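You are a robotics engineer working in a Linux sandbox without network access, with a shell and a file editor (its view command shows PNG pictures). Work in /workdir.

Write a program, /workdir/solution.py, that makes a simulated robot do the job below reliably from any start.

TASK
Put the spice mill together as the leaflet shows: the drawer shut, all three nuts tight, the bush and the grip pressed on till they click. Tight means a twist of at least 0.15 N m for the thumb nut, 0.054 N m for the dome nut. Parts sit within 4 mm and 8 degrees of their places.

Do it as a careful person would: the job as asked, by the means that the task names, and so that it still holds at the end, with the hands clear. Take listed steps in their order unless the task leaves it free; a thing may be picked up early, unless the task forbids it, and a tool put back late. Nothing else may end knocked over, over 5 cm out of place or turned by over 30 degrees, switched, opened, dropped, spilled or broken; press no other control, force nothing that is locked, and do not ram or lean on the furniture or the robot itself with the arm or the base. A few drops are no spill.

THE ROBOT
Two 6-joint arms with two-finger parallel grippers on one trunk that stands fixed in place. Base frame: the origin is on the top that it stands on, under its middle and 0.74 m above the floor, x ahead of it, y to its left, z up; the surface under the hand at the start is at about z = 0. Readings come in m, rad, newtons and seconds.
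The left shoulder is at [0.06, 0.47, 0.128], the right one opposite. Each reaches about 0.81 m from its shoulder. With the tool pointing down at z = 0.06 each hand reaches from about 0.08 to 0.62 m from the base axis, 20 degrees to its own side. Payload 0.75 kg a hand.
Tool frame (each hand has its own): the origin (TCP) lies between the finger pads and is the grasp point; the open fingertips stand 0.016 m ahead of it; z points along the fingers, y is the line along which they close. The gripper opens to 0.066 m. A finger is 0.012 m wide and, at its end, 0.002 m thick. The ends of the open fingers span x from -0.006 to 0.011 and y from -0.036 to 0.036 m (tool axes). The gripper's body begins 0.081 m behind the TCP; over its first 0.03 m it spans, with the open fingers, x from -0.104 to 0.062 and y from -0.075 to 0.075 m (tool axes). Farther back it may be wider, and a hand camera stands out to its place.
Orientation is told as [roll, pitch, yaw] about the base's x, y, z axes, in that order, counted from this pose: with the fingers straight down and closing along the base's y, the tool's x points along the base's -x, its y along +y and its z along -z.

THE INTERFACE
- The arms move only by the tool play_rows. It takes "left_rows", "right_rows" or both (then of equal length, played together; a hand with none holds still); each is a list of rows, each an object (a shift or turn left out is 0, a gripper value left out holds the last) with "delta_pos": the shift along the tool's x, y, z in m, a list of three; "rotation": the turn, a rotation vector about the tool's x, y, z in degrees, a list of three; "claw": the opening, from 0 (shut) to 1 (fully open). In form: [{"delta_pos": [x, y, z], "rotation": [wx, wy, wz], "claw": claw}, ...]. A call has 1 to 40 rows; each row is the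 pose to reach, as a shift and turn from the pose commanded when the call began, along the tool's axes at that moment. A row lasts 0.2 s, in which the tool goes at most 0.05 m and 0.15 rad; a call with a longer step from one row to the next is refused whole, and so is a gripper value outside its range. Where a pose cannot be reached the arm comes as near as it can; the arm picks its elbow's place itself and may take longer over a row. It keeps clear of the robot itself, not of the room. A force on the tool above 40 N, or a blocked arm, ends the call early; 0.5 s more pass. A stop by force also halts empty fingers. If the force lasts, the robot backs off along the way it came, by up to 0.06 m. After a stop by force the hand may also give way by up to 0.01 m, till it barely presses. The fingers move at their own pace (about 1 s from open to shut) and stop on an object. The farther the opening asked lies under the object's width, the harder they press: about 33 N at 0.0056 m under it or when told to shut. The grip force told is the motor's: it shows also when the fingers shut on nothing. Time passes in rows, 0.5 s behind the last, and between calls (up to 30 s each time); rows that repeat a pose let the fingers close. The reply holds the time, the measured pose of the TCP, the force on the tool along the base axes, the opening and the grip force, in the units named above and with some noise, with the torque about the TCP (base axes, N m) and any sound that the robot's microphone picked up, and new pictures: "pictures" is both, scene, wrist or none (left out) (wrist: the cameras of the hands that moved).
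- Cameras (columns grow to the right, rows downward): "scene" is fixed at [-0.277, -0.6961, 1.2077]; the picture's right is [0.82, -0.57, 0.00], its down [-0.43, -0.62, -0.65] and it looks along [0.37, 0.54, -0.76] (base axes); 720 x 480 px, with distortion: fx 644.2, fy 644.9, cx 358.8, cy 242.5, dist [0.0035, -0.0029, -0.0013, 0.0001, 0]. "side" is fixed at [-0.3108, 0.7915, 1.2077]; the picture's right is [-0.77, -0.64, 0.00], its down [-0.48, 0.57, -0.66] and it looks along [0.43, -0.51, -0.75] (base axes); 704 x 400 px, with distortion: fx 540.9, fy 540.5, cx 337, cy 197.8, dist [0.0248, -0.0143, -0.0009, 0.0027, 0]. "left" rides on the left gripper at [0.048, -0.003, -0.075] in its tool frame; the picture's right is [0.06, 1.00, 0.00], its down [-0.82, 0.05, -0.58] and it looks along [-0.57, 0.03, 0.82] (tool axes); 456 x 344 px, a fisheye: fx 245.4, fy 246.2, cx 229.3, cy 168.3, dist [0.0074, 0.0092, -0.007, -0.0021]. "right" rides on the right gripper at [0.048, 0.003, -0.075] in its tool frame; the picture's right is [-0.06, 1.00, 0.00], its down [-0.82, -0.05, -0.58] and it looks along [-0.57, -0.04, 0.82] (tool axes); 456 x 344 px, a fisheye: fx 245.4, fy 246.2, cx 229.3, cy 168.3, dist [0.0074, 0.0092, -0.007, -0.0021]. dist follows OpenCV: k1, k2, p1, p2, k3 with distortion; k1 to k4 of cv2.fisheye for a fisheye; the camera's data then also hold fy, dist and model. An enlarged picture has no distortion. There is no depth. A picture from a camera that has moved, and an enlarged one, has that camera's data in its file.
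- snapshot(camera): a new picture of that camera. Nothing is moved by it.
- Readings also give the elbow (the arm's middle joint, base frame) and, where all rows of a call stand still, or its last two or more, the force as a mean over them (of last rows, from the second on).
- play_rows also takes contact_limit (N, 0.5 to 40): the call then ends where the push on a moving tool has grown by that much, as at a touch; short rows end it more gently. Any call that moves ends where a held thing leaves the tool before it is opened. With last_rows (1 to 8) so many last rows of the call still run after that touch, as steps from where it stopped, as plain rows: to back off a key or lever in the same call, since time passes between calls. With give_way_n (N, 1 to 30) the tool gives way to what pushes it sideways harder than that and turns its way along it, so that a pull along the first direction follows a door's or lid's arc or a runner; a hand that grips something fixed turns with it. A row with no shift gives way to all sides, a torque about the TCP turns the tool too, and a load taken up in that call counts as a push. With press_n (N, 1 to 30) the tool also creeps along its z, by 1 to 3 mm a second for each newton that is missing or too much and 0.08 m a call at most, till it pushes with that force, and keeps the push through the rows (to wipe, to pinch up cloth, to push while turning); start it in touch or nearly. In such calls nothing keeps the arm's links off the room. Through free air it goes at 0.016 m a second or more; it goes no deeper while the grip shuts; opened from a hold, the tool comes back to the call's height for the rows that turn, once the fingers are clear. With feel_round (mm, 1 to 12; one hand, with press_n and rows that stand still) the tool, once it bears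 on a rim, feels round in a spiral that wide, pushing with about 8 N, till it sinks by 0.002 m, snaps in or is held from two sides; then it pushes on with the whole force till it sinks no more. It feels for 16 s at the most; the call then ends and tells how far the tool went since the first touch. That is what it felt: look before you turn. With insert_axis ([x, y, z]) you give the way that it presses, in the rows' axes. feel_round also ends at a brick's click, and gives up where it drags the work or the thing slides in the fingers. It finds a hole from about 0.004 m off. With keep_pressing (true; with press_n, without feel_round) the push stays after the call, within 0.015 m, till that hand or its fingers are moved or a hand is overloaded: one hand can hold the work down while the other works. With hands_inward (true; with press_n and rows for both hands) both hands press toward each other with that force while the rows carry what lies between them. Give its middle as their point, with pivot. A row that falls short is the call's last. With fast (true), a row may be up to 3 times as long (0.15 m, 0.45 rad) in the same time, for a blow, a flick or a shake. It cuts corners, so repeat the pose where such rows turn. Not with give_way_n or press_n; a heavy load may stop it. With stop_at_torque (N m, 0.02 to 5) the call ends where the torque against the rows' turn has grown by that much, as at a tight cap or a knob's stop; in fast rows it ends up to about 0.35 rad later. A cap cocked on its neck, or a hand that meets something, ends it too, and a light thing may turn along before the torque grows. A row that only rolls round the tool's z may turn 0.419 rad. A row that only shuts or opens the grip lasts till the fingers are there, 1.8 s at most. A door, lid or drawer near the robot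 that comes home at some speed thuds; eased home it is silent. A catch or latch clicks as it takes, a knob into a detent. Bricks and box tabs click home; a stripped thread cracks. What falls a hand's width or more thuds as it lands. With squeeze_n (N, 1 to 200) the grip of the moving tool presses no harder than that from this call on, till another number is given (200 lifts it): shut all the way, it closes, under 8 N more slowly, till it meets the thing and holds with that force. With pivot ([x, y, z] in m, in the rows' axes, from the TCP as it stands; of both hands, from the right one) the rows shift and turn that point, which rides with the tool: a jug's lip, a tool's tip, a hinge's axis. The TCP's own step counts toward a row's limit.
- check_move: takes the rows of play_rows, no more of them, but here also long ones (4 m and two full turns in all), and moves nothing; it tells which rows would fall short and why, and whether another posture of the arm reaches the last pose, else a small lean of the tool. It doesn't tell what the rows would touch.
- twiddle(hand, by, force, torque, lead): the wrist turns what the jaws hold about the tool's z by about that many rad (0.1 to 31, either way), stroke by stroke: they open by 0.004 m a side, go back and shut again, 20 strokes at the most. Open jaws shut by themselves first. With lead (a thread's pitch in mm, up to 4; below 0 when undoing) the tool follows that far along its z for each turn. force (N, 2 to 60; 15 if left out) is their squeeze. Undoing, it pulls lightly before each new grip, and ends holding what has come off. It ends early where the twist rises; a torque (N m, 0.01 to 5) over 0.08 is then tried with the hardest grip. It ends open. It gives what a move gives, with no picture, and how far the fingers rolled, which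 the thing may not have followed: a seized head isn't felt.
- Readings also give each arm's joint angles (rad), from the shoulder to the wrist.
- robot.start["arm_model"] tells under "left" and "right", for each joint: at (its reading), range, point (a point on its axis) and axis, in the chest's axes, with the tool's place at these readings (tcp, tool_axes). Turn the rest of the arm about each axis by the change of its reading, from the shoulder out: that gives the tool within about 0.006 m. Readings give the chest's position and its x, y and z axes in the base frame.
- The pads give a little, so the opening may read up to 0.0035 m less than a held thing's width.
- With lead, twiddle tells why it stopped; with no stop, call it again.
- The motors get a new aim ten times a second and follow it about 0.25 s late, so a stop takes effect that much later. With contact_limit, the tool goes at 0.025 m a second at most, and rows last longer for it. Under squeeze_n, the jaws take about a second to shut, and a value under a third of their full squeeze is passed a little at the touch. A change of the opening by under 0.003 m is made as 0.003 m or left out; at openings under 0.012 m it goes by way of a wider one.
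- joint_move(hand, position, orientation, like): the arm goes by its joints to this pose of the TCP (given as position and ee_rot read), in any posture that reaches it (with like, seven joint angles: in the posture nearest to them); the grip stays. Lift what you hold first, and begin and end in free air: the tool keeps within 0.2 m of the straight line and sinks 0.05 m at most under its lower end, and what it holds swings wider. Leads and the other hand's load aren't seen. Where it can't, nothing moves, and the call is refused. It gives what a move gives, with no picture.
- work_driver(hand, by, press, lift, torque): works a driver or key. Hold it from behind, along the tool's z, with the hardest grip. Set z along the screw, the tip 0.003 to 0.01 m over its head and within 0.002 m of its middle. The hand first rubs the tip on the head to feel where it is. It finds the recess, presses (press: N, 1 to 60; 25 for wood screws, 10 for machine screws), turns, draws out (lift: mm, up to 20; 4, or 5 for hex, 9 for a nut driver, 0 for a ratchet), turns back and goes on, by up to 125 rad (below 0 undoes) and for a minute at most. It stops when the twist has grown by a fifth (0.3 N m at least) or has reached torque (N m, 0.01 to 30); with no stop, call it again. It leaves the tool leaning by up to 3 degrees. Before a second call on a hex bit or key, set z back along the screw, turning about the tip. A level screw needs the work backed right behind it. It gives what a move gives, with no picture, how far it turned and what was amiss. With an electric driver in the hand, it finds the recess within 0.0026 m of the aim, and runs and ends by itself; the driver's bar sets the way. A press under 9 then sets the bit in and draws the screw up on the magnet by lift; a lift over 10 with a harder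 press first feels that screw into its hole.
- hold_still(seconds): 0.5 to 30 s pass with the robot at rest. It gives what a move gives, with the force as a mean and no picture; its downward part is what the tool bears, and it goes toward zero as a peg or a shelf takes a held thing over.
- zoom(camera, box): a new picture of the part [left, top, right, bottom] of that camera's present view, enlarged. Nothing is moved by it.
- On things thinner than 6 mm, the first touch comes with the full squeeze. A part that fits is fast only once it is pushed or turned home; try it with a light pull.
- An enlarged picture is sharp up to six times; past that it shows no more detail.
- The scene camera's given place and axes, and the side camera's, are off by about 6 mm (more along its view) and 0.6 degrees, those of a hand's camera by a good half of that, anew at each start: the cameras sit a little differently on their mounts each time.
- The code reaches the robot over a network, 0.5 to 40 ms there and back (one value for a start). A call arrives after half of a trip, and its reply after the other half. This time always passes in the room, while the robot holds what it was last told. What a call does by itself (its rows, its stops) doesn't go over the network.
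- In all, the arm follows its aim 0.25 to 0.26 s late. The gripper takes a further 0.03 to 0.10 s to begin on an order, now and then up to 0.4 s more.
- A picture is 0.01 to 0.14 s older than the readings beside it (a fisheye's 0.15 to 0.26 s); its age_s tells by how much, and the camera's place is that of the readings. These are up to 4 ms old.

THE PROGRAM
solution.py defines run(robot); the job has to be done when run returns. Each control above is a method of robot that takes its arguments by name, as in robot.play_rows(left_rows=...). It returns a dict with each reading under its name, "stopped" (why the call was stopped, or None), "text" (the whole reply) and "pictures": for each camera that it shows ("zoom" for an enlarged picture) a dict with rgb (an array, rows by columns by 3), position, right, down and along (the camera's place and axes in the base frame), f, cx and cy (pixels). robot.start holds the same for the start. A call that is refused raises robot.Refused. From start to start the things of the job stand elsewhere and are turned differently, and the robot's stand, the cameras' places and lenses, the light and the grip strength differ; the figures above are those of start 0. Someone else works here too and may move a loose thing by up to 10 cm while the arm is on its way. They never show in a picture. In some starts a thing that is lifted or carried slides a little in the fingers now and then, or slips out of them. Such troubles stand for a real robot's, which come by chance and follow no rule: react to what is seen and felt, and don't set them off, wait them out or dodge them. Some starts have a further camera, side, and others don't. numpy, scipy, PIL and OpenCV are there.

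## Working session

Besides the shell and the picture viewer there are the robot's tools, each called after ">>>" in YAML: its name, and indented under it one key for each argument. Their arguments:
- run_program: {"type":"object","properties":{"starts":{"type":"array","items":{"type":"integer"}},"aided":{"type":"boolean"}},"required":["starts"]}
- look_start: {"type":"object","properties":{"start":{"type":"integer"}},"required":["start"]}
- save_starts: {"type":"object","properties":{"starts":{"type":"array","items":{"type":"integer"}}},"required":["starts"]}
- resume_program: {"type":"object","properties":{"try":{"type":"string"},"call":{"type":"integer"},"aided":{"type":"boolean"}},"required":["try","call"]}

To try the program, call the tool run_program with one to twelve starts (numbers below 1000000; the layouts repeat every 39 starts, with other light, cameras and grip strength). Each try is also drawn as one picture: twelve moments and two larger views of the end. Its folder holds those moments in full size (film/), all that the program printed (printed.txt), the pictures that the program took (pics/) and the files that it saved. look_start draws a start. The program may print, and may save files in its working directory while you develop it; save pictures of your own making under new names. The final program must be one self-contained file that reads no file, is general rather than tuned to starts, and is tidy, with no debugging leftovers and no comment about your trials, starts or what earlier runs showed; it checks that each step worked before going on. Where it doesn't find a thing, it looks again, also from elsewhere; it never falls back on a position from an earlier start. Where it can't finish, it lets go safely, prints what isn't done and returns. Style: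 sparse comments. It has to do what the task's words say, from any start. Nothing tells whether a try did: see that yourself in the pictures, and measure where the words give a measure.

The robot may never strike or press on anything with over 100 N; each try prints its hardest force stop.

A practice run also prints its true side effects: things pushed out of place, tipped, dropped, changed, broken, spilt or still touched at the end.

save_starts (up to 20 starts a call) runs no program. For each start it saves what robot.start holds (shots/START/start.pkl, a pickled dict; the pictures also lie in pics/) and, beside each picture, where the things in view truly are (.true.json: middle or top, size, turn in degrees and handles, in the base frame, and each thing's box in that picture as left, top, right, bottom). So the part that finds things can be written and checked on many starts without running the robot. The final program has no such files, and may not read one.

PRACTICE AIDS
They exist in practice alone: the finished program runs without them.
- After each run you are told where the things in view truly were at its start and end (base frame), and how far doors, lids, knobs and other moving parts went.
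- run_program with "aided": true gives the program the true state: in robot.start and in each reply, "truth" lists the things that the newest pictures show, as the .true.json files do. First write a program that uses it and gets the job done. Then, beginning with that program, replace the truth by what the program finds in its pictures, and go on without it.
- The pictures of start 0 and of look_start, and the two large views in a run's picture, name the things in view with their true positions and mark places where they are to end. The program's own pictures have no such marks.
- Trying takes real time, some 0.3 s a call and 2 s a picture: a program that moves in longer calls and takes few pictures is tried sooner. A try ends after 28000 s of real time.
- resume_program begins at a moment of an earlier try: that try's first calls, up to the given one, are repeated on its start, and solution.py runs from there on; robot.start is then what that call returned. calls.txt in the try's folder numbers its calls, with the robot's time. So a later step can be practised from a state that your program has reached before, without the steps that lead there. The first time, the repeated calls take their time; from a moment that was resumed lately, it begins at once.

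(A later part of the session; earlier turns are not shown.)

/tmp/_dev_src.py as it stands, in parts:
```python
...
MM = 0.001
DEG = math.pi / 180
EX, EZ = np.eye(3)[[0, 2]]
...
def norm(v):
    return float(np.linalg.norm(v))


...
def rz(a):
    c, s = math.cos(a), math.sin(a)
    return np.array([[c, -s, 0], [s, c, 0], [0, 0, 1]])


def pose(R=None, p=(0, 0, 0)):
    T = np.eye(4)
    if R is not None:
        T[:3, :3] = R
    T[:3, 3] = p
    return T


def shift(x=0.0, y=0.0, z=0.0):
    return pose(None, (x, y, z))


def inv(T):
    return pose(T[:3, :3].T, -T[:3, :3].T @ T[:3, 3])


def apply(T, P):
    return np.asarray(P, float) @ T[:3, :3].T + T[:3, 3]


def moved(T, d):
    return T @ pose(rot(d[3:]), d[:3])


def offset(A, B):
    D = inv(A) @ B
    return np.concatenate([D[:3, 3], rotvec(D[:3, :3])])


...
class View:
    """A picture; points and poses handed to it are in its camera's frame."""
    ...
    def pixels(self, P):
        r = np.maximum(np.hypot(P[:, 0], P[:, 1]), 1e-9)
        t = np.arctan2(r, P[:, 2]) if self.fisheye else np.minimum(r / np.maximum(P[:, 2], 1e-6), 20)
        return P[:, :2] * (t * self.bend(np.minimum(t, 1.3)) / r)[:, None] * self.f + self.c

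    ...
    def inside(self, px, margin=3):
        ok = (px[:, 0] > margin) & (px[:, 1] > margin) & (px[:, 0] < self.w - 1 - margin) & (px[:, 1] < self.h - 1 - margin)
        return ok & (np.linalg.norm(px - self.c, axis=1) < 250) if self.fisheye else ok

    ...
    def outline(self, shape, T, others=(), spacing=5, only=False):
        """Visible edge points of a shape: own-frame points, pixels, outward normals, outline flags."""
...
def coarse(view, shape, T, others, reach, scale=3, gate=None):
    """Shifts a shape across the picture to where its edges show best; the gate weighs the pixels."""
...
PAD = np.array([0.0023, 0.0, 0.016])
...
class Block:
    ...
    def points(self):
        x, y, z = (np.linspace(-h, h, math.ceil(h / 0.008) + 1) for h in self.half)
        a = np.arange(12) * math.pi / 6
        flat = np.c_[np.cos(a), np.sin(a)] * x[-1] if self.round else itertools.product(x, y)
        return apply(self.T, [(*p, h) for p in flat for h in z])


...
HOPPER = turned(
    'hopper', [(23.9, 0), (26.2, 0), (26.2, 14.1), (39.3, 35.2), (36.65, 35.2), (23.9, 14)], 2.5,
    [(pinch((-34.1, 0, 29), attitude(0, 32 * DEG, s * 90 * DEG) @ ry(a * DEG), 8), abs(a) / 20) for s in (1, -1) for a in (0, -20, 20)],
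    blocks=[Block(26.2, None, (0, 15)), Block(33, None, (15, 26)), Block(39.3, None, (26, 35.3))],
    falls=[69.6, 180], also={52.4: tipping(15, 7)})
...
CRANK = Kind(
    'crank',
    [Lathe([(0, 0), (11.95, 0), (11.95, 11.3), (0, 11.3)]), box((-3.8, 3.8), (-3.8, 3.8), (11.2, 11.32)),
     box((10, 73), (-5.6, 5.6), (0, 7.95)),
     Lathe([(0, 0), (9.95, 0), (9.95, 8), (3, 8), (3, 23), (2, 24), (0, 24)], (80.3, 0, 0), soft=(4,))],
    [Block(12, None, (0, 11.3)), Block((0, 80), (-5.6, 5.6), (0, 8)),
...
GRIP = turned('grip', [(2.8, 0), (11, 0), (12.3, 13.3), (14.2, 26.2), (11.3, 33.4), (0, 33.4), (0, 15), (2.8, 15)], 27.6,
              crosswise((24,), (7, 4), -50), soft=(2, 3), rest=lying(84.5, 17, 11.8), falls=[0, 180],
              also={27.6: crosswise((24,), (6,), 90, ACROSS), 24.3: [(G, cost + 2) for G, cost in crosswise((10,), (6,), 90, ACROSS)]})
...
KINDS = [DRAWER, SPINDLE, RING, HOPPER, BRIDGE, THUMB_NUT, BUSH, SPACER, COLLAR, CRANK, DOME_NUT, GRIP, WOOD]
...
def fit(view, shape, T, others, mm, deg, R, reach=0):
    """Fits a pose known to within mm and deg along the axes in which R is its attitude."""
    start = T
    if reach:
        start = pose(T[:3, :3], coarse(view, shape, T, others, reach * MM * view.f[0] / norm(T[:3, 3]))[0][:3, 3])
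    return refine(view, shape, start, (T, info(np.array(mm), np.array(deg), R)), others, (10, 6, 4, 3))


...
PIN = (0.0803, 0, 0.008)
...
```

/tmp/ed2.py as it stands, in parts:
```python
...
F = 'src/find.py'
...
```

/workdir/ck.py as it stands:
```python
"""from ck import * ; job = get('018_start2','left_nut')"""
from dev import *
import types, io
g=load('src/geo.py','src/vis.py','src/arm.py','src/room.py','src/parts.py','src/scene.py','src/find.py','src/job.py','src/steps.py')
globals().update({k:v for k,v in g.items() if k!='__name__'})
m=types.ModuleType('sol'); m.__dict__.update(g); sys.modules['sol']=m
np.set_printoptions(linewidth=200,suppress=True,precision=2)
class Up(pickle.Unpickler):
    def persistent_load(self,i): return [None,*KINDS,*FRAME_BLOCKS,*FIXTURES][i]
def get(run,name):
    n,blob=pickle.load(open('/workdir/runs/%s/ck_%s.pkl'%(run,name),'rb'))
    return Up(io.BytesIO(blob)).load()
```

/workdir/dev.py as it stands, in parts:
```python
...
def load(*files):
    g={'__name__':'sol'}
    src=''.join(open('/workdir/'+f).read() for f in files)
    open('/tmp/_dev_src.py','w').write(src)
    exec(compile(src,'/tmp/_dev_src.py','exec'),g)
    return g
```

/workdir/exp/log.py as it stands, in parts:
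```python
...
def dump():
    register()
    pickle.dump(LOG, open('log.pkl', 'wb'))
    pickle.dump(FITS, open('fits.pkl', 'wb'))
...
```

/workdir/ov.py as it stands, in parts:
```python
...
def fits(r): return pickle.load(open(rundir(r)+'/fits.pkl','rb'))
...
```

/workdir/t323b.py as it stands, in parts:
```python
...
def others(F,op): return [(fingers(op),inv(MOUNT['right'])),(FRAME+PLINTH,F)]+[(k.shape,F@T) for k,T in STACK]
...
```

```bash
cd /workdir && cat src/find.py; cat runs/049_start249/trace.txt | cut -c1-170 | tail -60
```

```text
# ---------------------------------------------------------------- finding things

SHEET = 51, 93
GRID = np.indices(SHEET).reshape(2, -1).T - [2, 46]
CELLS = np.c_[GRID * 0.015, np.full(len(GRID), 0.008)]
HANDY = (GRID % 2 == 0).all(1) & (np.abs(CELLS[:, 0] - 0.27) < 0.19) & (np.abs(CELLS[:, 1]) < 0.46)
FAR = 0.62
LEAFLET = Block((-3, 120), (-212, 212), (0, 300), T=pose(ry(26 * DEG)))
# Colours as brightness, redness and yellowness, in logarithms, against those of the table.
TINT = np.array([[1 / 3, 1 / 3, 1 / 3], [1, -1, 0], [0.5, 0.5, -1]], np.float32)
SHADE = np.array([1, -0.15, -0.2])
TINTS = {DRAWER: (-0.45, 0.16, 0.23), SPINDLE: (-0.2, -0.05, -0.2), RING: (-0.84, 0.05, -0.03), HOPPER: (-0.46, 0.2, 0.83),
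         BRIDGE: (-0.49, -0.47, -0.2), THUMB_NUT: (-0.47, 0.14, 0.81), BUSH: (0.29, -0.13, -0.32), SPACER: (-1.09, -0.03, -0.22),
         COLLAR: (-0.14, -0.08, -0.22), CRANK: (-0.49, -0.47, -0.2), DOME_NUT: (-0.14, -0.02, -0.1), GRIP: (-0.41, 0.36, 0.43),
         WOOD: (0.02, 0.03, 0.09)}


def edge_energy(view):
    mix = np.array([[0.45, 0.45, 0.45], [1.8, -1.8, 0], [0.9, 0.9, -1.8]], np.float32)
    im = cv2.GaussianBlur(view.log @ mix.T, (0, 0), 0.7)
    return np.sqrt(sum((cv2.Sobel(im, -1, *d, scale=0.125)**2).sum(2) for d in ((1, 0), (0, 1))))


def eroded(mask, size):
    return cv2.erode(mask.astype(np.uint8), np.ones((size, size))) > 0


def unhidden(eye, P, ok, blocks, margin):
    ok = ok.copy()
    for block in blocks:
        ok[ok] = ~block.hides(eye, P[ok], margin)
    return ok


def woody(tint):
    """The colours against the table's, and how far each is from the table's, lit or shaded."""
    likely = (np.abs(tint[:, 1] - 0.19) < 0.17) & (np.abs(tint[:, 2] - 0.43) < 0.25) & (tint[:, 0] > 4.3)
    tint = tint - (np.median(tint[likely], 0) if likely.any() else 0)
    return tint, np.linalg.norm((tint - np.clip(tint[:, :1], -0.8, 0.2) * SHADE) / [0.35, 0.1, 0.13], axis=1)


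Match = collections.namedtuple('Match', 'score T shown edges')


class Study:
    """Finds out what an enlarged picture shows on the table; the others are the bodies already known in it."""

    def __init__(self, view, camera, others):
        self.view, self.camera, self.others = view, camera, others
        self.shape = view.h // 3, view.w // 3
        px = np.indices(self.shape)[::-1].reshape(2, -1).T * 3 + 1.0
        self.rays = view.rays(px)
        self.depth = first_hit(others, 0 * self.rays, self.rays)
        self.tint, self.off_wood = woody(view.sample(view.log, px) @ TINT.T)

    def image(self, values):
        return values.reshape(self.shape).astype(np.float32)

    def like(self, kind):
        off = np.linalg.norm((self.tint - TINTS[kind]) / [0.35, 0.1, 0.13], axis=1)
        return (off < 2.5) & ((off < self.off_wood + 0.3) | (kind is WOOD))

    def judge(self, kind, T):
        """Fits a pose that rests on the table, and rates it."""
        if kind is DOME_NUT and not kind.stands(T):
            return self.mirrored(kind, T, apply(T, kind.middle), 0.008)
        guess = self.view, kind.shape, inv(self.camera) @ T, self.others
        F, _, edges = fit(*guess, (10, 10, 0.5), (0.2, 0.2, 10), T[:3, :3])
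        if abs(T[2, 2]) < 0.97:
            propped, _, better = fit(*guess, (10, 10, 2), (5, 5, 10), T[:3, :3])
            F, edges = (propped, better) if better > 1.2 * edges else (F, edges)
        return self.rate(kind, F, edges)

    def rate(self, kind, F, edges):
        """How well edges and colour agree with a pose in the camera's frame, and how much of the part shows."""
        depth = first_hit([(kind.shape, F)], 0 * self.rays, self.rays)
        inside = depth < self.depth
        pixel = 3 * norm(F[:3, 3]) / self.view.f[0]
        away = cv2.distanceTransform(self.image(np.isinf(depth)).astype(np.uint8), cv2.DIST_L2, 3).ravel() * pixel
        around = (away > 0.002) & (away < 0.007) & np.isinf(self.depth)
        if inside.sum() < 20 or around.sum() < 20:
            return Match(0.0, self.camera @ F, 0.0, 0.0)
        colour = norm((np.median(self.tint[inside], 0) - TINTS[kind]) / [0.2, 0.06, 0.1])
        filled, apart = self.like(kind)[inside].mean(), (self.off_wood[around] < 1.3).mean()
        X = apply(F, kind.points)
        far = np.linalg.norm(X, axis=1)
        shown = self.view.inside(self.view.pixels(X)) & (first_hit(self.others, 0 * X, X / far[:, None]) > far)
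        if kind is WOOD:
            hole = np.linalg.norm(np.cross(self.rays, apply(F, (0, 0, 0.022))), axis=1) < 0.003
            edges *= (edges > 0.2) * np.clip(-3 * self.tint[hole, 0].sum() / max(hole.sum(), 1), 0, 1)
        T = self.camera @ F
        return Match(kind.odds(T) * edges * min(1, filled + 0.3) * apart**2 / (1 + (colour / 5)**4), T, shown.mean(), edges)

    def propose(self, kind, rest, middle, reach):
        """The likeliest poses of a part that rests so within reach of the middle."""
        view, C, eye = self.view, inv(self.camera), self.camera[:3, 3]
        pixel, height = norm(eye - middle) / view.f[0], apply(rest, kind.middle)[2]
        like = self.like(kind) & np.isinf(self.depth)
        if like.sum() * (3 * pixel)**2 < 0.003 * kind.radius:
            return []
        n = 2 * round(0.0007 / pixel) + 3
        gate = np.clip(3 * cv2.blur(self.image(like), (n, n)), 0, 1)

        def slide(p, yaw, reach, cell):
            T, score = coarse(view, kind.shape, C @ kind.on_table(rest, p, yaw), (), reach / pixel, max(2, round(cell / pixel)), gate)
            ray = apply(self.camera @ T, kind.middle) - eye
            return score, eye + ray * (height - eye[2]) / ray[2], yaw

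        def polish(p, yaw):
            return max((slide(p, yaw + d * step, 0.008, 0.0012) for d in (-0.5, -0.25, 0, 0.25, 0.5)), key=first)

        step, cell = 0.008 / kind.radius, min(0.003, 0.1 * kind.radius)
        if kind.stands(rest):
            return [kind.on_table(rest, slide(slide(middle, 0, reach, cell)[1], 0, 0.004, 0.001)[1], 0)]
        span = 2 * math.pi / {WOOD: 4, BRIDGE: 2}.get(kind, 1)
        tries = sorted((slide(middle, yaw, reach, cell) for yaw in np.arange(0, span, step)), key=first)[-3:]
        _, p, yaw = max((polish(p, yaw) for _, p, yaw in tries), key=first)
        return [kind.on_table(rest, p, yaw), kind.on_table(rest, *polish(p, yaw + span / 2)[1:])]

    def mirrored(self, kind, rest, middle, reach):
        """Fits a polished, fluted part: it differs from the table only where it mirrors what is above, in stripes along its axis."""
        eye, height, rays = self.camera[:3, 3], apply(rest, kind.middle)[2], self.rays @ self.camera[:3, :3].T
        under = eye + rays * ((height - eye[2]) / rays[:, 2])[:, None]
        near = self.image(np.linalg.norm(under - middle, axis=1) < reach)
        size = 2 * round((kind.radius + 0.003) * self.view.f[0] / norm(middle - eye) / 3) + 1
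        window = cv2.getStructuringElement(cv2.MORPH_ELLIPSE, (size, size)).astype(np.float32)
        total = lambda image, kernel: cv2.filter2D(image, -1, kernel, borderType=cv2.BORDER_CONSTANT)
        seen = self.image(np.clip(self.off_wood - 1, 0, 1) * np.isinf(self.depth))
        slope = np.stack(np.gradient(self.image(self.tint[:, 0]))[::-1], 2) * eroded(seen > 0.5, 3)[..., None]

        def slide(p, yaw):
            T = kind.on_table(rest, p, yaw)
            depth = first_hit([(kind.shape, T)], 0 * rays + eye, rays)
            P = eye + rays * np.minimum(depth, 1)[:, None]
            n = np.cross(*np.gradient(P.reshape(*self.shape, 3), axis=(0, 1))).reshape(-1, 3)
            sky = (rays[:, 2] * (n * n).sum(1) > 2 * (rays * n).sum(1) * n[:, 2]) & (depth < 1)
            a, b = (self.view.pixels(apply(inv(self.camera) @ T, [kind.middle, kind.middle + MM * EZ])) - 1) / 3
            flank = np.abs(apply(inv(T), P)[:, 2] - 0.006) < 0.0045
            patch, flutes = (cv2.getRectSubPix(self.image(m), (size, size), tuple(a)) for m in (sky, sky & flank))
            overlap = 2 * total(seen, patch * window) / (total(seen, window) + patch.sum() + 1) * near
            lengthwise, any_way = (total(self.image(e), flutes).ravel()[overlap.argmax()]
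                                   for e in ((slope @ unit(b - a))**2, (slope**2).sum(2)))
            stripes = (any_way - lengthwise) / (any_way + 0.001 * flutes.sum() + 0.01)
            return overlap.max() * max(stripes, 0)**0.5, under[overlap.argmax()], yaw

        score, p, yaw = 0, middle, 0
        for yaws in (range(0, 360, 20), range(-16, 17, 4)):
            score, p, yaw = max([slide(p, yaw + a * DEG) for a in yaws], key=first)
        return self.rate(kind, inv(self.camera) @ kind.on_table(rest, p, yaw), 0.52 * score**2)

    def match(self, kind, middle, reach, strayed):
        """How such a part fits the picture best; one that has strayed may have fallen over."""
        matches = [Match(0.0, None, 0.0, 0.0)]
        for rest in kind.rests if strayed else kind.rests[:1]:
            if kind is DOME_NUT and not kind.stands(rest):
                matches.append(self.mirrored(kind, rest, middle, reach))
            else:
                matches += [self.judge(kind, T) for T in self.propose(kind, rest, middle, reach)]
        return max(matches, key=first)

    def best(self, middle, reach, least, strayed):
        """The part that the picture shows best, if it shows one well."""
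        match, kind = max(((self.match(kind, middle, reach, kind in strayed), kind) for kind in KINDS),
                          key=lambda found: found[0].score * found[1].radius**0.25)
        return Part(kind, match.T) if match.score > least and match.shown > 0.7 else None


class Finder(Scene):
    """Keeps a map of the table's cells: which were seen clean, and how often one showed something unknown."""

    def in_sight(self, arm, camera, P):
        """Which points a camera on the open hand would show."""
        local = apply(inv(camera), P)
        ok = arm.wide.inside(arm.wide.pixels(local), 4)
        rays = local[ok] / np.linalg.norm(local[ok], axis=1)[:, None]
        ok[ok] = np.isinf(first_hit([(fingers(OPEN), inv(arm.mount))], 0 * rays, rays))
        return unhidden(camera[:3, 3], P, ok, self.fixed + [b for p in self.parts if p.fitted for b in p.blocks()], 0.004)

    def find_leaflet(self):
        """The leaflet stands behind the mill; its white margin tells where."""
        poses = np.mgrid[0.15:0.31:0.005, -0.18:0.18:0.01, -0.3:0.3:0.02].reshape(3, -1)
        rim = [(y, 0, 0, 1) for y in np.linspace(-200, 200, 17)] + [(s * 210, z, -s, 0) for s in (1, -1) for z in range(15, 130, 20)]
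        rim = np.array(rim) * MM
        px, py, yaw = poses[:, :, None]
        score = 0
        for arm in self.arms:
            for _ in itertools.islice(self.outlooks(arm, (0.22, 0, 0), ((0, 45, 0.5), (0, 50, 0.55), (0, 55, 0.6))), 1):
                view = arm.snapshot()
                white = view.log[..., 2] - view.log[..., 0] + 0.3 * view.log[..., 1]
                white = np.clip(white - np.median(white[:100, 100:-100]), 0, 0.4)
                for side in (1, -1):
                    y, s = (rim[:, :2] + 4 * side * rim[:, 2:]).T
                    x, z = s * math.sin(27 * DEG), s * math.cos(27 * DEG)
                    P = np.stack(np.broadcast_arrays(px + x * np.cos(yaw) - y * np.sin(yaw), py + x * np.sin(yaw) + y * np.cos(yaw), z), 2)
                    pixels = view.pixels(apply(inv(arm.camera), P.reshape(-1, 3)))
                    score = score + side * view.sample(white, pixels.reshape(len(P), -1, 2)).mean(1)
            self.park(arm)
        x, y, yaw = poses[:, np.argmax(score)]
        if np.max(score) > 0.06:
            self.fixed[-1] = LEAFLET.placed(pose(rz(yaw), (x, y, 0)))

    def missing(self):
        return [k for k in KINDS if sum(p.kind is k for p in self.parts) < (2 if k is THUMB_NUT else 1)]

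    def lacking(self):
        return any(kind is not WOOD for kind in self.missing())

    def loose(self, kind):
        return [p for p in self.parts if p.kind is kind and not p.fitted]

    def study(self, arm, points, margin, skip=None):
        return Study(arm.zoom(points, margin), arm.camera, self.bodies(arm, np.mean(points, 0), skip))

    def identify(self, arm, P, least):
        middle = (P.min(0) + P.max(0)) / 2
        part = self.study(arm, P, 0.03).best(middle, np.linalg.norm(P - middle, axis=1).max() + 0.015, least, self.strayed)
        if part:
            wanted = part.kind in self.missing()
            stale = [p for p in self.loose(part.kind) if norm(p.middle - part.middle) < (0.012 if wanted else 0.13)]
            if len(stale) == 1:
                self.parts.remove(stale[0])
            elif not wanted:
                return None
        return part

    def table_top(self, arm, view):
        """The point of the table behind each pixel, whether it is in view, and whether the top reaches that far."""
        eye, shape = arm.camera[:3, 3], (view.h, view.w)
        rays = view.rays(np.indices(shape)[::-1].reshape(2, -1).T) @ arm.camera[:3, :3].T
        P = eye + rays * ((0.008 - eye[2]) / np.minimum(rays[:, 2], -0.1))[:, None]
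        shown = rays[:, 2] < -0.57
        shown[shown] = self.in_sight(arm, arm.camera, P[shown])
        shown = unhidden(eye, P, shown, arm_blocks(self.other(arm)) + arm_blocks(arm)[:1], 0.005)
        shown = eroded(shown.reshape(shape), 9).ravel()
        wood = shown.copy()
        wood[shown] = woody(view.log.reshape(-1, 3)[shown] @ TINT.T)[1] < 1
        wood = eroded(wood.reshape(shape), 5)
        labels = cv2.connectedComponents(wood.astype(np.uint8))[1].ravel()
        core = np.all(np.abs(apply(inv(self.origin), P)[:, :2] - [0.33, 0]) < [0.28, 0.55], 1) & wood.ravel()
        top = P[np.isin(labels, labels[core]), :2][::5]
        if len(top) < 100:
            return P, shown, np.zeros(len(P), bool)
        sides = ConvexHull(top).equations
        return P, shown, (P[:, :2] @ sides[:, :2].T + sides[:, 2]).max(1) < -0.008

    def look(self, arm, least):
        """Takes a wide picture and a close one of each unknown thing in it."""
        view = arm.snapshot()
        eye, shape = arm.camera[:3, 3], (view.h, view.w)
        P, shown, top = self.table_top(arm, view)
        free = unhidden(eye, P, shown & top, [b for p in self.parts if not p.fitted for b in p.blocks()], 0.008)
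        energy, tried = edge_energy(view), apply(inv(self.origin), P)[:, 0] > FAR
        for _ in range(12):
            heat = cv2.GaussianBlur(energy * free.reshape(shape), (0, 0), 2.5)
            warm = heat.ravel() * ~tried
            if warm.max() < 0.045 or not self.missing():
                break
            labels = cv2.connectedComponents((heat > 0.036).astype(np.uint8))[1].ravel()
            blob = (labels == labels[warm.argmax()]) & (np.linalg.norm(P - P[warm.argmax()], axis=1) < 0.16)
            part = self.identify(arm, P[blob], least)
            if part:
                self.parts.append(part)
                free = unhidden(eye, P, free, part.blocks(), 0.008)
            else:
                tried |= blob
        px = view.pixels(apply(inv(arm.camera), self.cells))
        at_cells = lambda mask: (view.sample(eroded(mask.reshape(shape), 7).astype(np.uint8), px) > 0) & view.inside(px, 8)
        clean = at_cells(shown & top & (heat.ravel() < 0.045))
        self.clean |= clean
        self.odd += at_cells(shown) & ~clean

    def search(self, where, least=0.15, enough=math.inf):
        """Looks at these cells from one place after another, while a part is missing or enough new cells can be seen."""
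        self.clean[where], self.odd[where] = False, 0
        posts = [(arm, post(arm, heading, reach, 0.28, lean)) for arm in self.arms for heading in range(-60, 121, 15)
                 for reach in (0.16, 0.26, 0.36, 0.46) for lean in (0, 20)]
        posts = [(arm, q) for arm, q in posts if q is not None and self.free(arm, q)]
        shown = []
        for arm, q in posts:
            camera = arm.at(q) @ arm.mount
            near = np.linalg.norm(self.cells - camera[:3, 3], axis=1) < 1.45 * camera[2, 3]
            near[near] = self.in_sight(arm, camera, self.cells[near])
            shown.append(eroded(near.reshape(SHEET), 3).ravel() & where)
        worth, last = np.where(CELLS[:, 0] > FAR, 0.5, 1.0), None
        while posts and (self.missing() or enough < math.inf):
            gains = np.array(shown) @ (worth * ~self.clean * (self.odd < 3)) * [1 if arm is last else 0.6 for arm, _ in posts]
            best = gains.argmax()
            if gains[best] < (3 if self.lacking() else min(enough, 50)):
                break
            last, q = posts.pop(best)
            worth[shown.pop(best)] *= 0.4
            self.park(self.other(last))
            self.travel(last, q, claw=OPEN)
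            self.look(last, least)

    def review(self):
        """Names the loose things anew from close by, as a missing part may have been taken for one of them."""
        for part in [p for p in self.parts if not p.fitted and not p.aloft]:
            arm = min(self.arms, key=lambda arm: norm(apply(arm.base, SHOULDER[arm.side]) - part.middle))
            if self.lacking() and part in self.parts:
                self.park(self.other(arm))
                for _ in self.outlooks(arm, part.middle, ((0, 25, 0.24), (25, 25, 0.26), (-25, 25, 0.26), (0, 40, 0.3))):
                    self.parts.remove(part)
                    self.look(arm, 0.15)
                    break

    def find(self):
        """Finds what is missing, first round where it was lost and then everywhere."""
        if self.lost_near is not None:
            for least in (0.15, 0.1):
                if self.lacking():
                    self.search(np.linalg.norm((self.cells - self.lost_near)[:, :2], axis=1) < 0.17, least)
        self.lost_near = None
        for least in (0.15, 0.1):
            self.review()
            if self.lacking():
                self.search(np.ones(len(CELLS), bool), least)

    def survey(self):
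        self.cells = apply(self.origin, CELLS)
        self.clean, self.odd = np.zeros(len(CELLS), bool), np.zeros(len(CELLS), int)
        self.find_leaflet()
        self.search(np.ones(len(CELLS), bool), enough=60)
        self.find()
        beside = np.abs(apply(inv(self.fixed[-1].T), self.cells)[:, 1]) > 0.24
        unknown = (~self.clean & beside & (CELLS[:, 0] > FAR - 0.02)).reshape(SHEET)
        for band in np.array_split(np.arange(SHEET[1]), 19):
            rows = np.flatnonzero(unknown[:, band].any(1))
            if len(rows):
                corners = CELLS.reshape(*SHEET, 3)[rows[0], band] / MM
                self.fixed.insert(0, Block((corners[0, 0], 900), (corners[0, 1] - 8, corners[-1, 1] + 8), (0, 190), T=self.origin))

    def sight(self, arm, part):
        """Measures a loose part's place anew; tells whether it is there."""
        study = self.study(arm, apply(part.T, part.kind.points), 0.02, part)
        kind, eye = part.kind, arm.camera[:3, 3]
        if part.aloft:
            T, _, score = fit(study.view, kind.shape, inv(arm.camera) @ part.T, study.others, (3, 3, 3), (6, 6, 1), np.eye(3), 8)
            say('  sight aloft', score, six(offset(part.T, arm.camera @ T)))
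            part.T = arm.camera @ T
            return score > 0.12
        near = coarse(study.view, kind.shape, inv(arm.camera) @ part.T, study.others, 0.008 * study.view.f[0] / norm(part.middle - eye))[0]
        ray = apply(arm.camera @ near, kind.middle) - eye
        here = study.judge(kind, shift(*eye + ray * (part.middle - eye)[2] / ray[2] - part.middle) @ part.T)
        if here.edges > 0.13 and norm(apply(here.T, kind.middle) - part.middle) < 0.005:
            here = here._replace(score=max(here.score, 0.1))
        other = study.match(kind, part.middle, 0.03, kind in self.strayed)
        match = other if other.score > 1.15 * here.score else here
        say('  sight', kind.name, match.score, match.edges, (apply(match.T, kind.middle) - part.middle) * 1000, tilt(match.T))
        if match.score > 0.095:
            part.T = match.T
        return match.score > 0.095
175   roll True 2.49 M -0.01 F [-1.3 -1.7 -2.3] tip [ -5.04 -10.14 209.09] 0.00
184   settle True 4 [ 0.02 -0.73  2.12] -> [ 0.78  0.17 -1.07  0.75 -0.56 -0.12]
185   roll True 2.49 M -0.04 F [3.1 3.7 1.6] tip [  0.81  -1.21 194.18] 20.50
188   settle True 2 [  0.47   0.55 -12.16] -> [ 0.32  0.09 -1.08 -0.18 -0.01 -0.15]
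189   roll True 2.49 M 0.01 F [-0.8 -1.9 -6.5] tip [  0.72  -0.56 192.03] 21.10
191   settle True 1 [0.48 0.13 2.14] -> [ 0.05 -0.47  0.15  0.06 -0.32  0.05]
192   roll True 2.49 M 0.02 F [-1.1 -4.4 -8.4] tip [  0.61  -1.03 190.84] 21.20
194   roll True 2.49 M 0.07 F [3.6 4.9 1.3] tip [  0.77  -0.62 192.45] 20.50
196 STOP play_rows stopped in row 27 (right hand): the torque grew by the amount asked; the commanded pose is now the measured one
197   roll False 2.25 M 0.06 F [-3.  -5.1 -8.2] tip [ -0.4    1.56 191.91] 20.90
202   settle True 4 [ 0.63 -2.07 -6.43] -> [-1.4   0.36 -1.21 -0.55  0.02 -0.03]
203 STOP play_rows stopped in row 9 (right hand): the torque grew by the amount asked; the commanded pose is now the measured one
204   roll False 0.30 M 0.05 F [-2.9 -4.9 -5.7] tip [  0.08  -0.6  187.23] 20.30
204   tight after 5.87 stopped in row 9 (right hand): the torque grew by the amount asked; the commanded pose is now the measured one
206   settle True 1 [ 0.22 -0.91  2.81] -> [ 0.46 -0.28  0.2  -0.31 -0.2  -0.22]
207 STOP play_rows stopped in row 5 (right hand): the torque grew by the amount asked; the commanded pose is now the measured one
208   roll False -2.16 M -0.01 F [-0.2 -0.1  0.6] tip [ -1.66   0.39 186.37] 21.40
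212   settle True 3 [ 2.61 -0.27 -3.64] -> [ 0.43 -0.82  1.28  0.   -0.11 -0.29]
213 STOP play_rows stopped in row 12 (right hand): the torque grew by the amount asked; the commanded pose is now the measured one
214   roll False 0.41 M 0.01 F [-2.  -5.7 -5.5] tip [ -0.46  -0.86 186.36] 20.90
214   tight after 5.99 stopped in row 12 (right hand): the torque grew by the amount asked; the commanded pose is now the measured one
218   settle True 1 [-0.23  0.84  2.85] -> [-0.31  0.46  0.65  1.06 -0.7   0.13]
219   roll True 0.05 M 0.01 F [ 0.1 -0.4  0. ] tip [  2.1    1.15 188.33] 20.70
224   TRUE dome nut [  1.   0. 193.] -123.00 0 [0.184, 0.203] 
224 == 4 grip t 1772.00
228   pin 0.29 [-2.14  0.44  1.   -0.69  2.57 14.24] -75.76
228   plan grip 1.8s left final 0.87 [-160.28 -159.02] [ 21.19 -77.55] lean [34, 50]
233   sight grip 0.34 0.34 [ 3.6  -2.34  4.04] 84.27
233   plan grip 1.9s left final 0.87 [-156.7  -161.37] [ 21.19 -77.55] lean [34, 50]
236   sight grip 0.36 0.36 [-0.28  0.46  0.03] 84.27
240   settle True 2 [-2.9  -1.77  0.29] -> [-0.12  1.28 -0.46 -0.41 -0.92 -0.47]
242   settle True 1 [ 0.87  1.32 -5.45] -> [-0.12 -0.5   0.24 -0.52 -0.25  0.25]
247   hold? 0.26 0.38 [ 0.23  0.05 -0.59  0.02 -0.61  0.01]
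247   hold open 26.50 [ 1.6  -0.06  0.04 -0.76 -0.35  0.  ]
249   pin 0.45 [-1.45 -0.05 -1.08 -0.05 -0.48 -0.2 ] -75.96
249   enter [ 20.49 -76.14 191.99]
259   settle True 8 [-3.74 -1.07  3.16] -> [-0.24 -0.29 -0.44 -0.19 -1.04  0.18]
262   feed 3 left -0.81 [ 0.32 -0.7  -8.81  0.53 -0.77 -0.13] F [ 1.1 -5.6  1.2]
264   feed 2 left 0.34 [ 0.   -0.62  0.34  0.62 -0.34 -0.29] F [ 2.7 -6.9  2.9]
269   TRUE crank grip [ 21. -77. 195.] 151.00 3 [0.177, 0.213] 
269        mine [ 20.97 -75.5  194.03]
269 == 5 press_grip t 1829.90
274   top [-0.15 -3.06  0.62]
279   settle True 3 [-0.68 -0.64  1.09] -> [ 0.25  0.93 -0.23 -0.02  0.36 -0.25]
281   press 10 [2.5 1.8 8.3] [ 0.61 -2.58 -4.34]
282     heard: snap
282   press 15 [ 0.5  1.2 10.8] [ 0.04 -3.05 -5.73]
282   press 20 [ 0.5  1.2 10.8] [ 0.04 -3.05 -5.73]
286   TRUE crank grip [ 20. -77. 194.] 149.00 2 [0.176, 0.212] 
286 == 6 aim_crank t 1856.20
290   top [-0.73  0.73  0.22]
290   aim -75.66
293   settle True 2 [-0.61  1.79  0.63] -> [ 0.06  0.54  0.86  0.28 -0.07  0.06]
299   top [0.47 1.2  0.12]
299   aim -84.89
302   settle True 2 [ 2.17 -0.38  0.27] -> [ 1.01 -0.15 -0.35 -0.25 -0.08 -0.31]
308   top [-0.11  1.21  0.03]
308   aim -90.08
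308 == 7 withdraw t 1882.80
309 == end DONE t 1886.30
```

```bash
cd /workdir && cat > t90.py <<'EOF'
# corpus of hold checks from the development runs
from ck import *
import re
out=[]
for d in sorted(glob.glob('runs/*/trace.txt'),reverse=True):
    d=os.path.dirname(d); tr=open(d+'/trace.txt').read()
    ns=[int(m.group(1)) for m in re.finditer(r'^(\d+)\s+hold\? ',tr,re.M)]
    if not ns or not os.path.exists(d+'/fits.pkl'): continue
    try: F=pickle.load(open(d+'/fits.pkl','rb')); L=pickle.load(open(d+'/log.pkl','rb'))
    except Exception as e: print(d,e); continue
    for n in ns:
        mv=[m for m in L if m['tag']=='move' and m['n']<n and m['held']]
        fs=[f for (k,_),f in F.items() if k==n]
        if not mv or not fs: continue
        m=mv[-1]; pic,shape,T,others,score,prior,_=fs[0]
        G=inv(m['held'][1])@m['T']; mount=inv(others[0][1])
        out.append(dict(run=os.path.basename(d),n=n,kind=m['held'][0],pic={k:v for k,v in pic.items() if k!='truth'},others=others,G=G,mount=mount,score=score))
    if len(out)>520: break
pickle.dump(out,open('/tmp/holds.pkl','wb')); print(len(out),out[-1]['run'])
for k in KINDS:
    s=[o['score'] for o in out if o['kind']==k.name]
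    if s: print(k.name,len(s),np.percentile(s,[0,10,50,90]))
EOF
time python3 t90.py
```

```text
536 037_start87
drawer 50 [0.18 0.22 0.38 0.41]
spindle 52 [0.17 0.21 0.29 0.38]
ring 39 [0.3  0.32 0.34 0.37]
hopper 39 [0.16 0.18 0.35 0.4 ]
bridge 39 [0.23 0.25 0.28 0.31]
thumb nut 80 [0.45 0.48 0.51 0.54]
bush 44 [0.29 0.32 0.36 0.4 ]
spacer 42 [0.31 0.32 0.37 0.42]
collar 38 [0.32 0.33 0.37 0.41]
crank 39 [0.26 0.28 0.31 0.35]
dome nut 37 [0.22 0.26 0.29 0.34]
grip 37 [0.28 0.31 0.38 0.41]
real	0m12.232s
user	0m8.825s
sys	0m3.212s
```

```bash
cd /workdir && cat > t91.py <<'EOF'
from ck import *
cv2.setNumThreads(1)
H=pickle.load(open('/tmp/holds.pkl','rb')); part=int(sys.argv[1])
K={k.name:k for k in KINDS}
def check(view,kind,others,before,mount):
    G=inv(before)@inv(mount); axes, pads = inv(G)[:3, :3], inv(mount) @ shift(*PAD - 0.004 * EZ)
    def best(poses, mm, deg):
        if len(poses) > 5:
            poses = sorted(poses, key=lambda T: -coarse(view, kind.shape, T, others, 3)[1])[:3]
        return max((fit(view, kind.shape, T, others, mm, deg, axes)[::2] for T in poses), key=lambda f: f[1])
    def slid(T, xs, zs, rolls, pitches):
        moves = itertools.product(xs, [0], zs, rolls, pitches, [0])
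        return [moved(pads, np.array(d) * np.repeat([MM, DEG], 3)) @ inv(pads) @ T for d in moves]
    if kind is HOPPER:
        mm, deg = (2, 2, 2), (6, 6, 6)
        T, score = best(slid(before, [0], [0], (-8, -4, 0, 4, 8), (-8, -4, 0, 4, 8)), mm, deg)
    else:
        mm, deg = (1.5, 0.5, 1.5), (1, 4, 1)
        T, score = best([before @ pose(rz(a * DEG)) for a in ((0, -3, 3, -7, 7) if kind is CRANK else (0,))], (1, 0.5, 0.4), (1, 3, 1))
    a = best(slid(T, (-3, 0, 3), (0, 2, 4, 7), [0], range(-18, 19, 6)), mm, deg)
    b = best(slid(before, range(-6, 7, 3), range(-8, 9, 2), [0], [0]), mm, deg)
    pick=lambda c: c if c[1]>1.12*score+0.01 else (T,score)
    return pick(a), pick(max(a,b,key=lambda f:f[1])), pads
def gap(kind,A,B): return np.linalg.norm(apply(A,kind.points[:1]*0+kind.middle)-apply(B,kind.middle))*1000, math.degrees(math.acos(min(1,A[:3,2]@B[:3,2])))
rng=np.random.default_rng(part); t0=time.time()
for i,h in enumerate(H):
    if i%2!=part: continue
    kind=K[h['kind']]
    if kind is not GRIP and (i//2)%3: continue
    v=View(h['pic']); before=inv(h['G']@h['mount'])
    old,new,pads=check(v,kind,h['others'],before,h['mount'])
    d=np.array([rng.uniform(-4,4),0,rng.uniform(-7,7),0,0,0])*MM
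    b2=moved(pads,-d)@inv(pads)@new[0]
    o2,n2,_=check(v,kind,h['others'],b2,h['mount'])
    print('%d|%s|%.2f|%.2f|%.1f|%.1f|'%(i,kind.name,old[1],new[1],*gap(kind,old[0],new[0]))+'%.1f|%.1f|%.1f|%.1f'%(*gap(kind,o2[0],new[0]),*gap(kind,n2[0],new[0])),flush=True)
EOF
export OMP_NUM_THREADS=1; (timeout 540 python3 t91.py 0 > /tmp/h0.txt &  timeout 540 python3 t91.py 1 > /tmp/h1.txt; wait); cat /tmp/h0.txt /tmp/h1.txt | python3 -c "
import sys,collections
R=[l.strip().split('|') for l in sys.stdin]
print(len(R))
for r in R:
    if float(r[4])>0.5 or float(r[5])>1.5: print('changed',r)
by=collections.defaultdict(list)
for r in R: by[r[1]].append([float(x) for x in r[2:]])
for k,v in by.items(): print(k,len(v),'old wrong',sum(x[4]>1.5 or x[5]>4 for x in v),'new wrong',sum(x[6]>1.5 or x[7]>4 for x in v))
"
```

```text
203
changed ['18', 'dome nut', '0.24', '0.29', '2.2', '1.3', '0.6', '2.2', '0.5', '1.8']
changed ['362', 'grip', '0.36', '0.36', '0.8', '0.3', '0.4', '0.2', '0.4', '0.2']
changed ['402', 'dome nut', '0.28', '0.29', '3.1', '9.1', '4.7', '7.2', '0.1', '0.5']
changed ['502', 'grip', '0.32', '0.39', '0.7', '0.3', '1.5', '5.5', '0.1', '0.2']
changed ['1', 'drawer', '0.18', '0.23', '22.1', '18.9', '3.5', '5.4', '3.5', '5.4']
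changed ['91', 'bridge', '0.24', '0.27', '0.8', '2.3', '0.0', '0.3', '0.0', '0.3']
changed ['121', 'spacer', '0.29', '0.37', '0.7', '0.3', '0.4', '0.4', '0.5', '0.2']
changed ['289', 'spacer', '0.39', '0.42', '0.7', '0.8', '2.3', '1.5', '0.6', '0.3']
changed ['361', 'dome nut', '0.28', '0.29', '0.6', '0.8', '1.1', '5.6', '1.1', '5.6']
changed ['489', 'grip', '0.28', '0.32', '0.6', '0.5', '4.4', '0.6', '0.5', '0.1']
changed ['511', 'spacer', '0.33', '0.34', '2.9', '0.5', '4.3', '5.9', '3.3', '1.2']
grip 37 old wrong 14 new wrong 2
drawer 13 old wrong 4 new wrong 3
thumb nut 28 old wrong 3 new wrong 0
dome nut 16 old wrong 10 new wrong 5
hopper 14 old wrong 7 new wrong 3
collar 13 old wrong 2 new wrong 1
ring 15 old wrong 0 new wrong 0
spacer 14 old wrong 6 new wrong 1
spindle 15 old wrong 12 new wrong 11
bush 12 old wrong 5 new wrong 1
bridge 13 old wrong 4 new wrong 0
crank 13 old wrong 3 new wrong 0
```

```bash
cd /workdir && cat > t92.py <<'EOF'
import sys; sys.argv=['x','0']
exec(open('t91.py').read().split('rng=np.random')[0])
from PIL import Image, ImageDraw
tiles=[]
for i in (1,18,402,511):
    h=H[i]; kind=K[h['kind']]; v=View(h['pic']); before=inv(h['G']@h['mount'])
    old,new,pads=check(v,kind,h['others'],before,h['mount'])
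    six=lambda U:(offset(pads,U@inv(before)@pads)*[1000,1000,1000,57.3,57.3,57.3]).round(1)
    print(i,h['run'],h['n'],kind.name,'old %.2f'%old[1],six(old[0]),'new %.2f'%new[1],six(new[0]))
    allpx=np.vstack([v.outline(kind.shape,T,h['others'],4)[1] for T in (old[0],new[0])]); c=(allpx.min(0)+allpx.max(0))/2; r=(allpx.max(0)-allpx.min(0)).max()/2+12
    for T in (old[0],new[0]):
        k=330/(2*r); M=np.array([[k,0,165-k*c[0]],[0,k,165-k*c[1]]]); im=cv2.warpAffine(v.rgb,M,(330,330),flags=cv2.INTER_CUBIC)
        for x,y in v.outline(kind.shape,T,h['others'],5)[1]: cv2.circle(im,(int(k*(x-c[0])+165.5),int(k*(y-c[1])+165.5)),1,(0,255,255),-1)
        tiles.append(im)
Image.fromarray(np.vstack([np.hstack(tiles[0::2]),np.hstack(tiles[1::2])])).save('v/x.png')
EOF
python3 t92.py
```

```text
1 045_start183 241 drawer old 0.18 [-4.  -0.3  4.5 -0.1 18.3  0.1] new 0.23 [-3.1  0.4 -0.8  0.6 -0.7  0.5]
18 045_start183 910 dome nut old 0.24 [-0.3  0.2 -0.1  0.2 -0.  -0. ] new 0.29 [ 0.8  0.1 -2.   0.  -1.3 -0. ]
402 038_start65 860 dome nut old 0.28 [-1.   0.1 -0.1 -0.   6.9 -0. ] new 0.29 [ 0.3  0.2 -2.   0.2 -2.2  0. ]
511 037_start88 739 spacer old 0.33 [-3.1  0.   3.4 -0.1 -0.9  0.1] new 0.34 [-1.6 -0.   0.9 -0.1 -0.4  0.1]
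```

View /workdir/v/x.png

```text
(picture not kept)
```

```bash
cd /workdir && md5sum solution.py old/solution_final_b.py && ls runs | tail -2
```

```text
14185ef92b302a4d4050e241dba2fad9  solution.py
14185ef92b302a4d4050e241dba2fad9  old/solution_final_b.py
050_start345
050_start347
```

```bash
cd /workdir && cat > t93.py <<'EOF'
from ck import *
import re
pos=[];neg=[]
def is_grip(shape): return len(shape)==1 and hasattr(shape[0],'pr') and shape[0].pr.shape==GRIP.shape[0].pr.shape and np.allclose(shape[0].pr,GRIP.shape[0].pr)
def is_crank(shape): return len(shape)==4 and hasattr(shape[3],'pr') and abs(shape[3].T[0,3]-0.0803)<1e-4
for d in sorted(glob.glob('runs/*/trace.txt'),reverse=True):
    d=os.path.dirname(d); tr=open(d+'/trace.txt').read()
    if not os.path.exists(d+'/fits.pkl') or ' pin ' not in tr: continue
    try: F=pickle.load(open(d+'/fits.pkl','rb'))
    except Exception: continue
    tops=[int(m.group(1)) for m in re.finditer(r'^(\d+)\s+top ',tr,re.M)]
    pins=[int(m.group(1)) for m in re.finditer(r'^(\d+)\s+pin ',tr,re.M)]
    for (n,_),(pic,shape,T,others,score,prior,T0) in F.items():
        if n in tops and is_grip(shape): pos.append((score,os.path.basename(d),n))
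        if n==pins[0] and is_crank(shape) and score>0.2:
            v=View(pic); G=T@shift(*PIN)@shift(z=0.002); o=[*others,(CRANK.shape,T)]
            up=T[:3,:3]
            if v.inside(v.pixels(apply(G,[GRIP.middle])),10).all():
                neg.append((fit(v,GRIP.shape,G,o,(8,8,1),(1,1,1),np.eye(3),8)[2],os.path.basename(d),n))
pos.sort(); neg.sort(reverse=True)
print(len(pos),np.percentile([p[0] for p in pos],[0,2,10,50,90])); print([(round(s,2),d,n) for s,d,n in pos[:8]])
print(len(neg),np.percentile([p[0] for p in neg],[10,50,90,100])); print([(round(s,2),d,n) for s,d,n in neg[:8]])
EOF
time python3 t93.py
```

```text
209 [0.14 0.16 0.19 0.27 0.34]
[(np.float64(0.14), '031_start41', 919), (np.float64(0.14), '035_start64', 1110), (np.float64(0.15), '035_start64', 1125), (np.float64(0.15), '045_start124', 921), (np.float64(0.16), '042_start139', 889), (np.float64(0.16), '037_start102', 913), (np.float64(0.16), '045_start183', 1001), (np.float64(0.17), '045_start183', 1019)]
51 [0.04 0.07 0.13 0.2 ]
[(np.float64(0.2), '037_start82', 852), (np.float64(0.18), '031_start46', 943), (np.float64(0.17), '037_start94', 896), (np.float64(0.16), '042_start120', 991), (np.float64(0.14), '037_start115', 924), (np.float64(0.13), '038_start71', 923), (np.float64(0.13), '042_start128', 998), (np.float64(0.13), '045_start117', 973)]
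real	0m13.976s
user	0m10.254s
sys	0m3.105s
```

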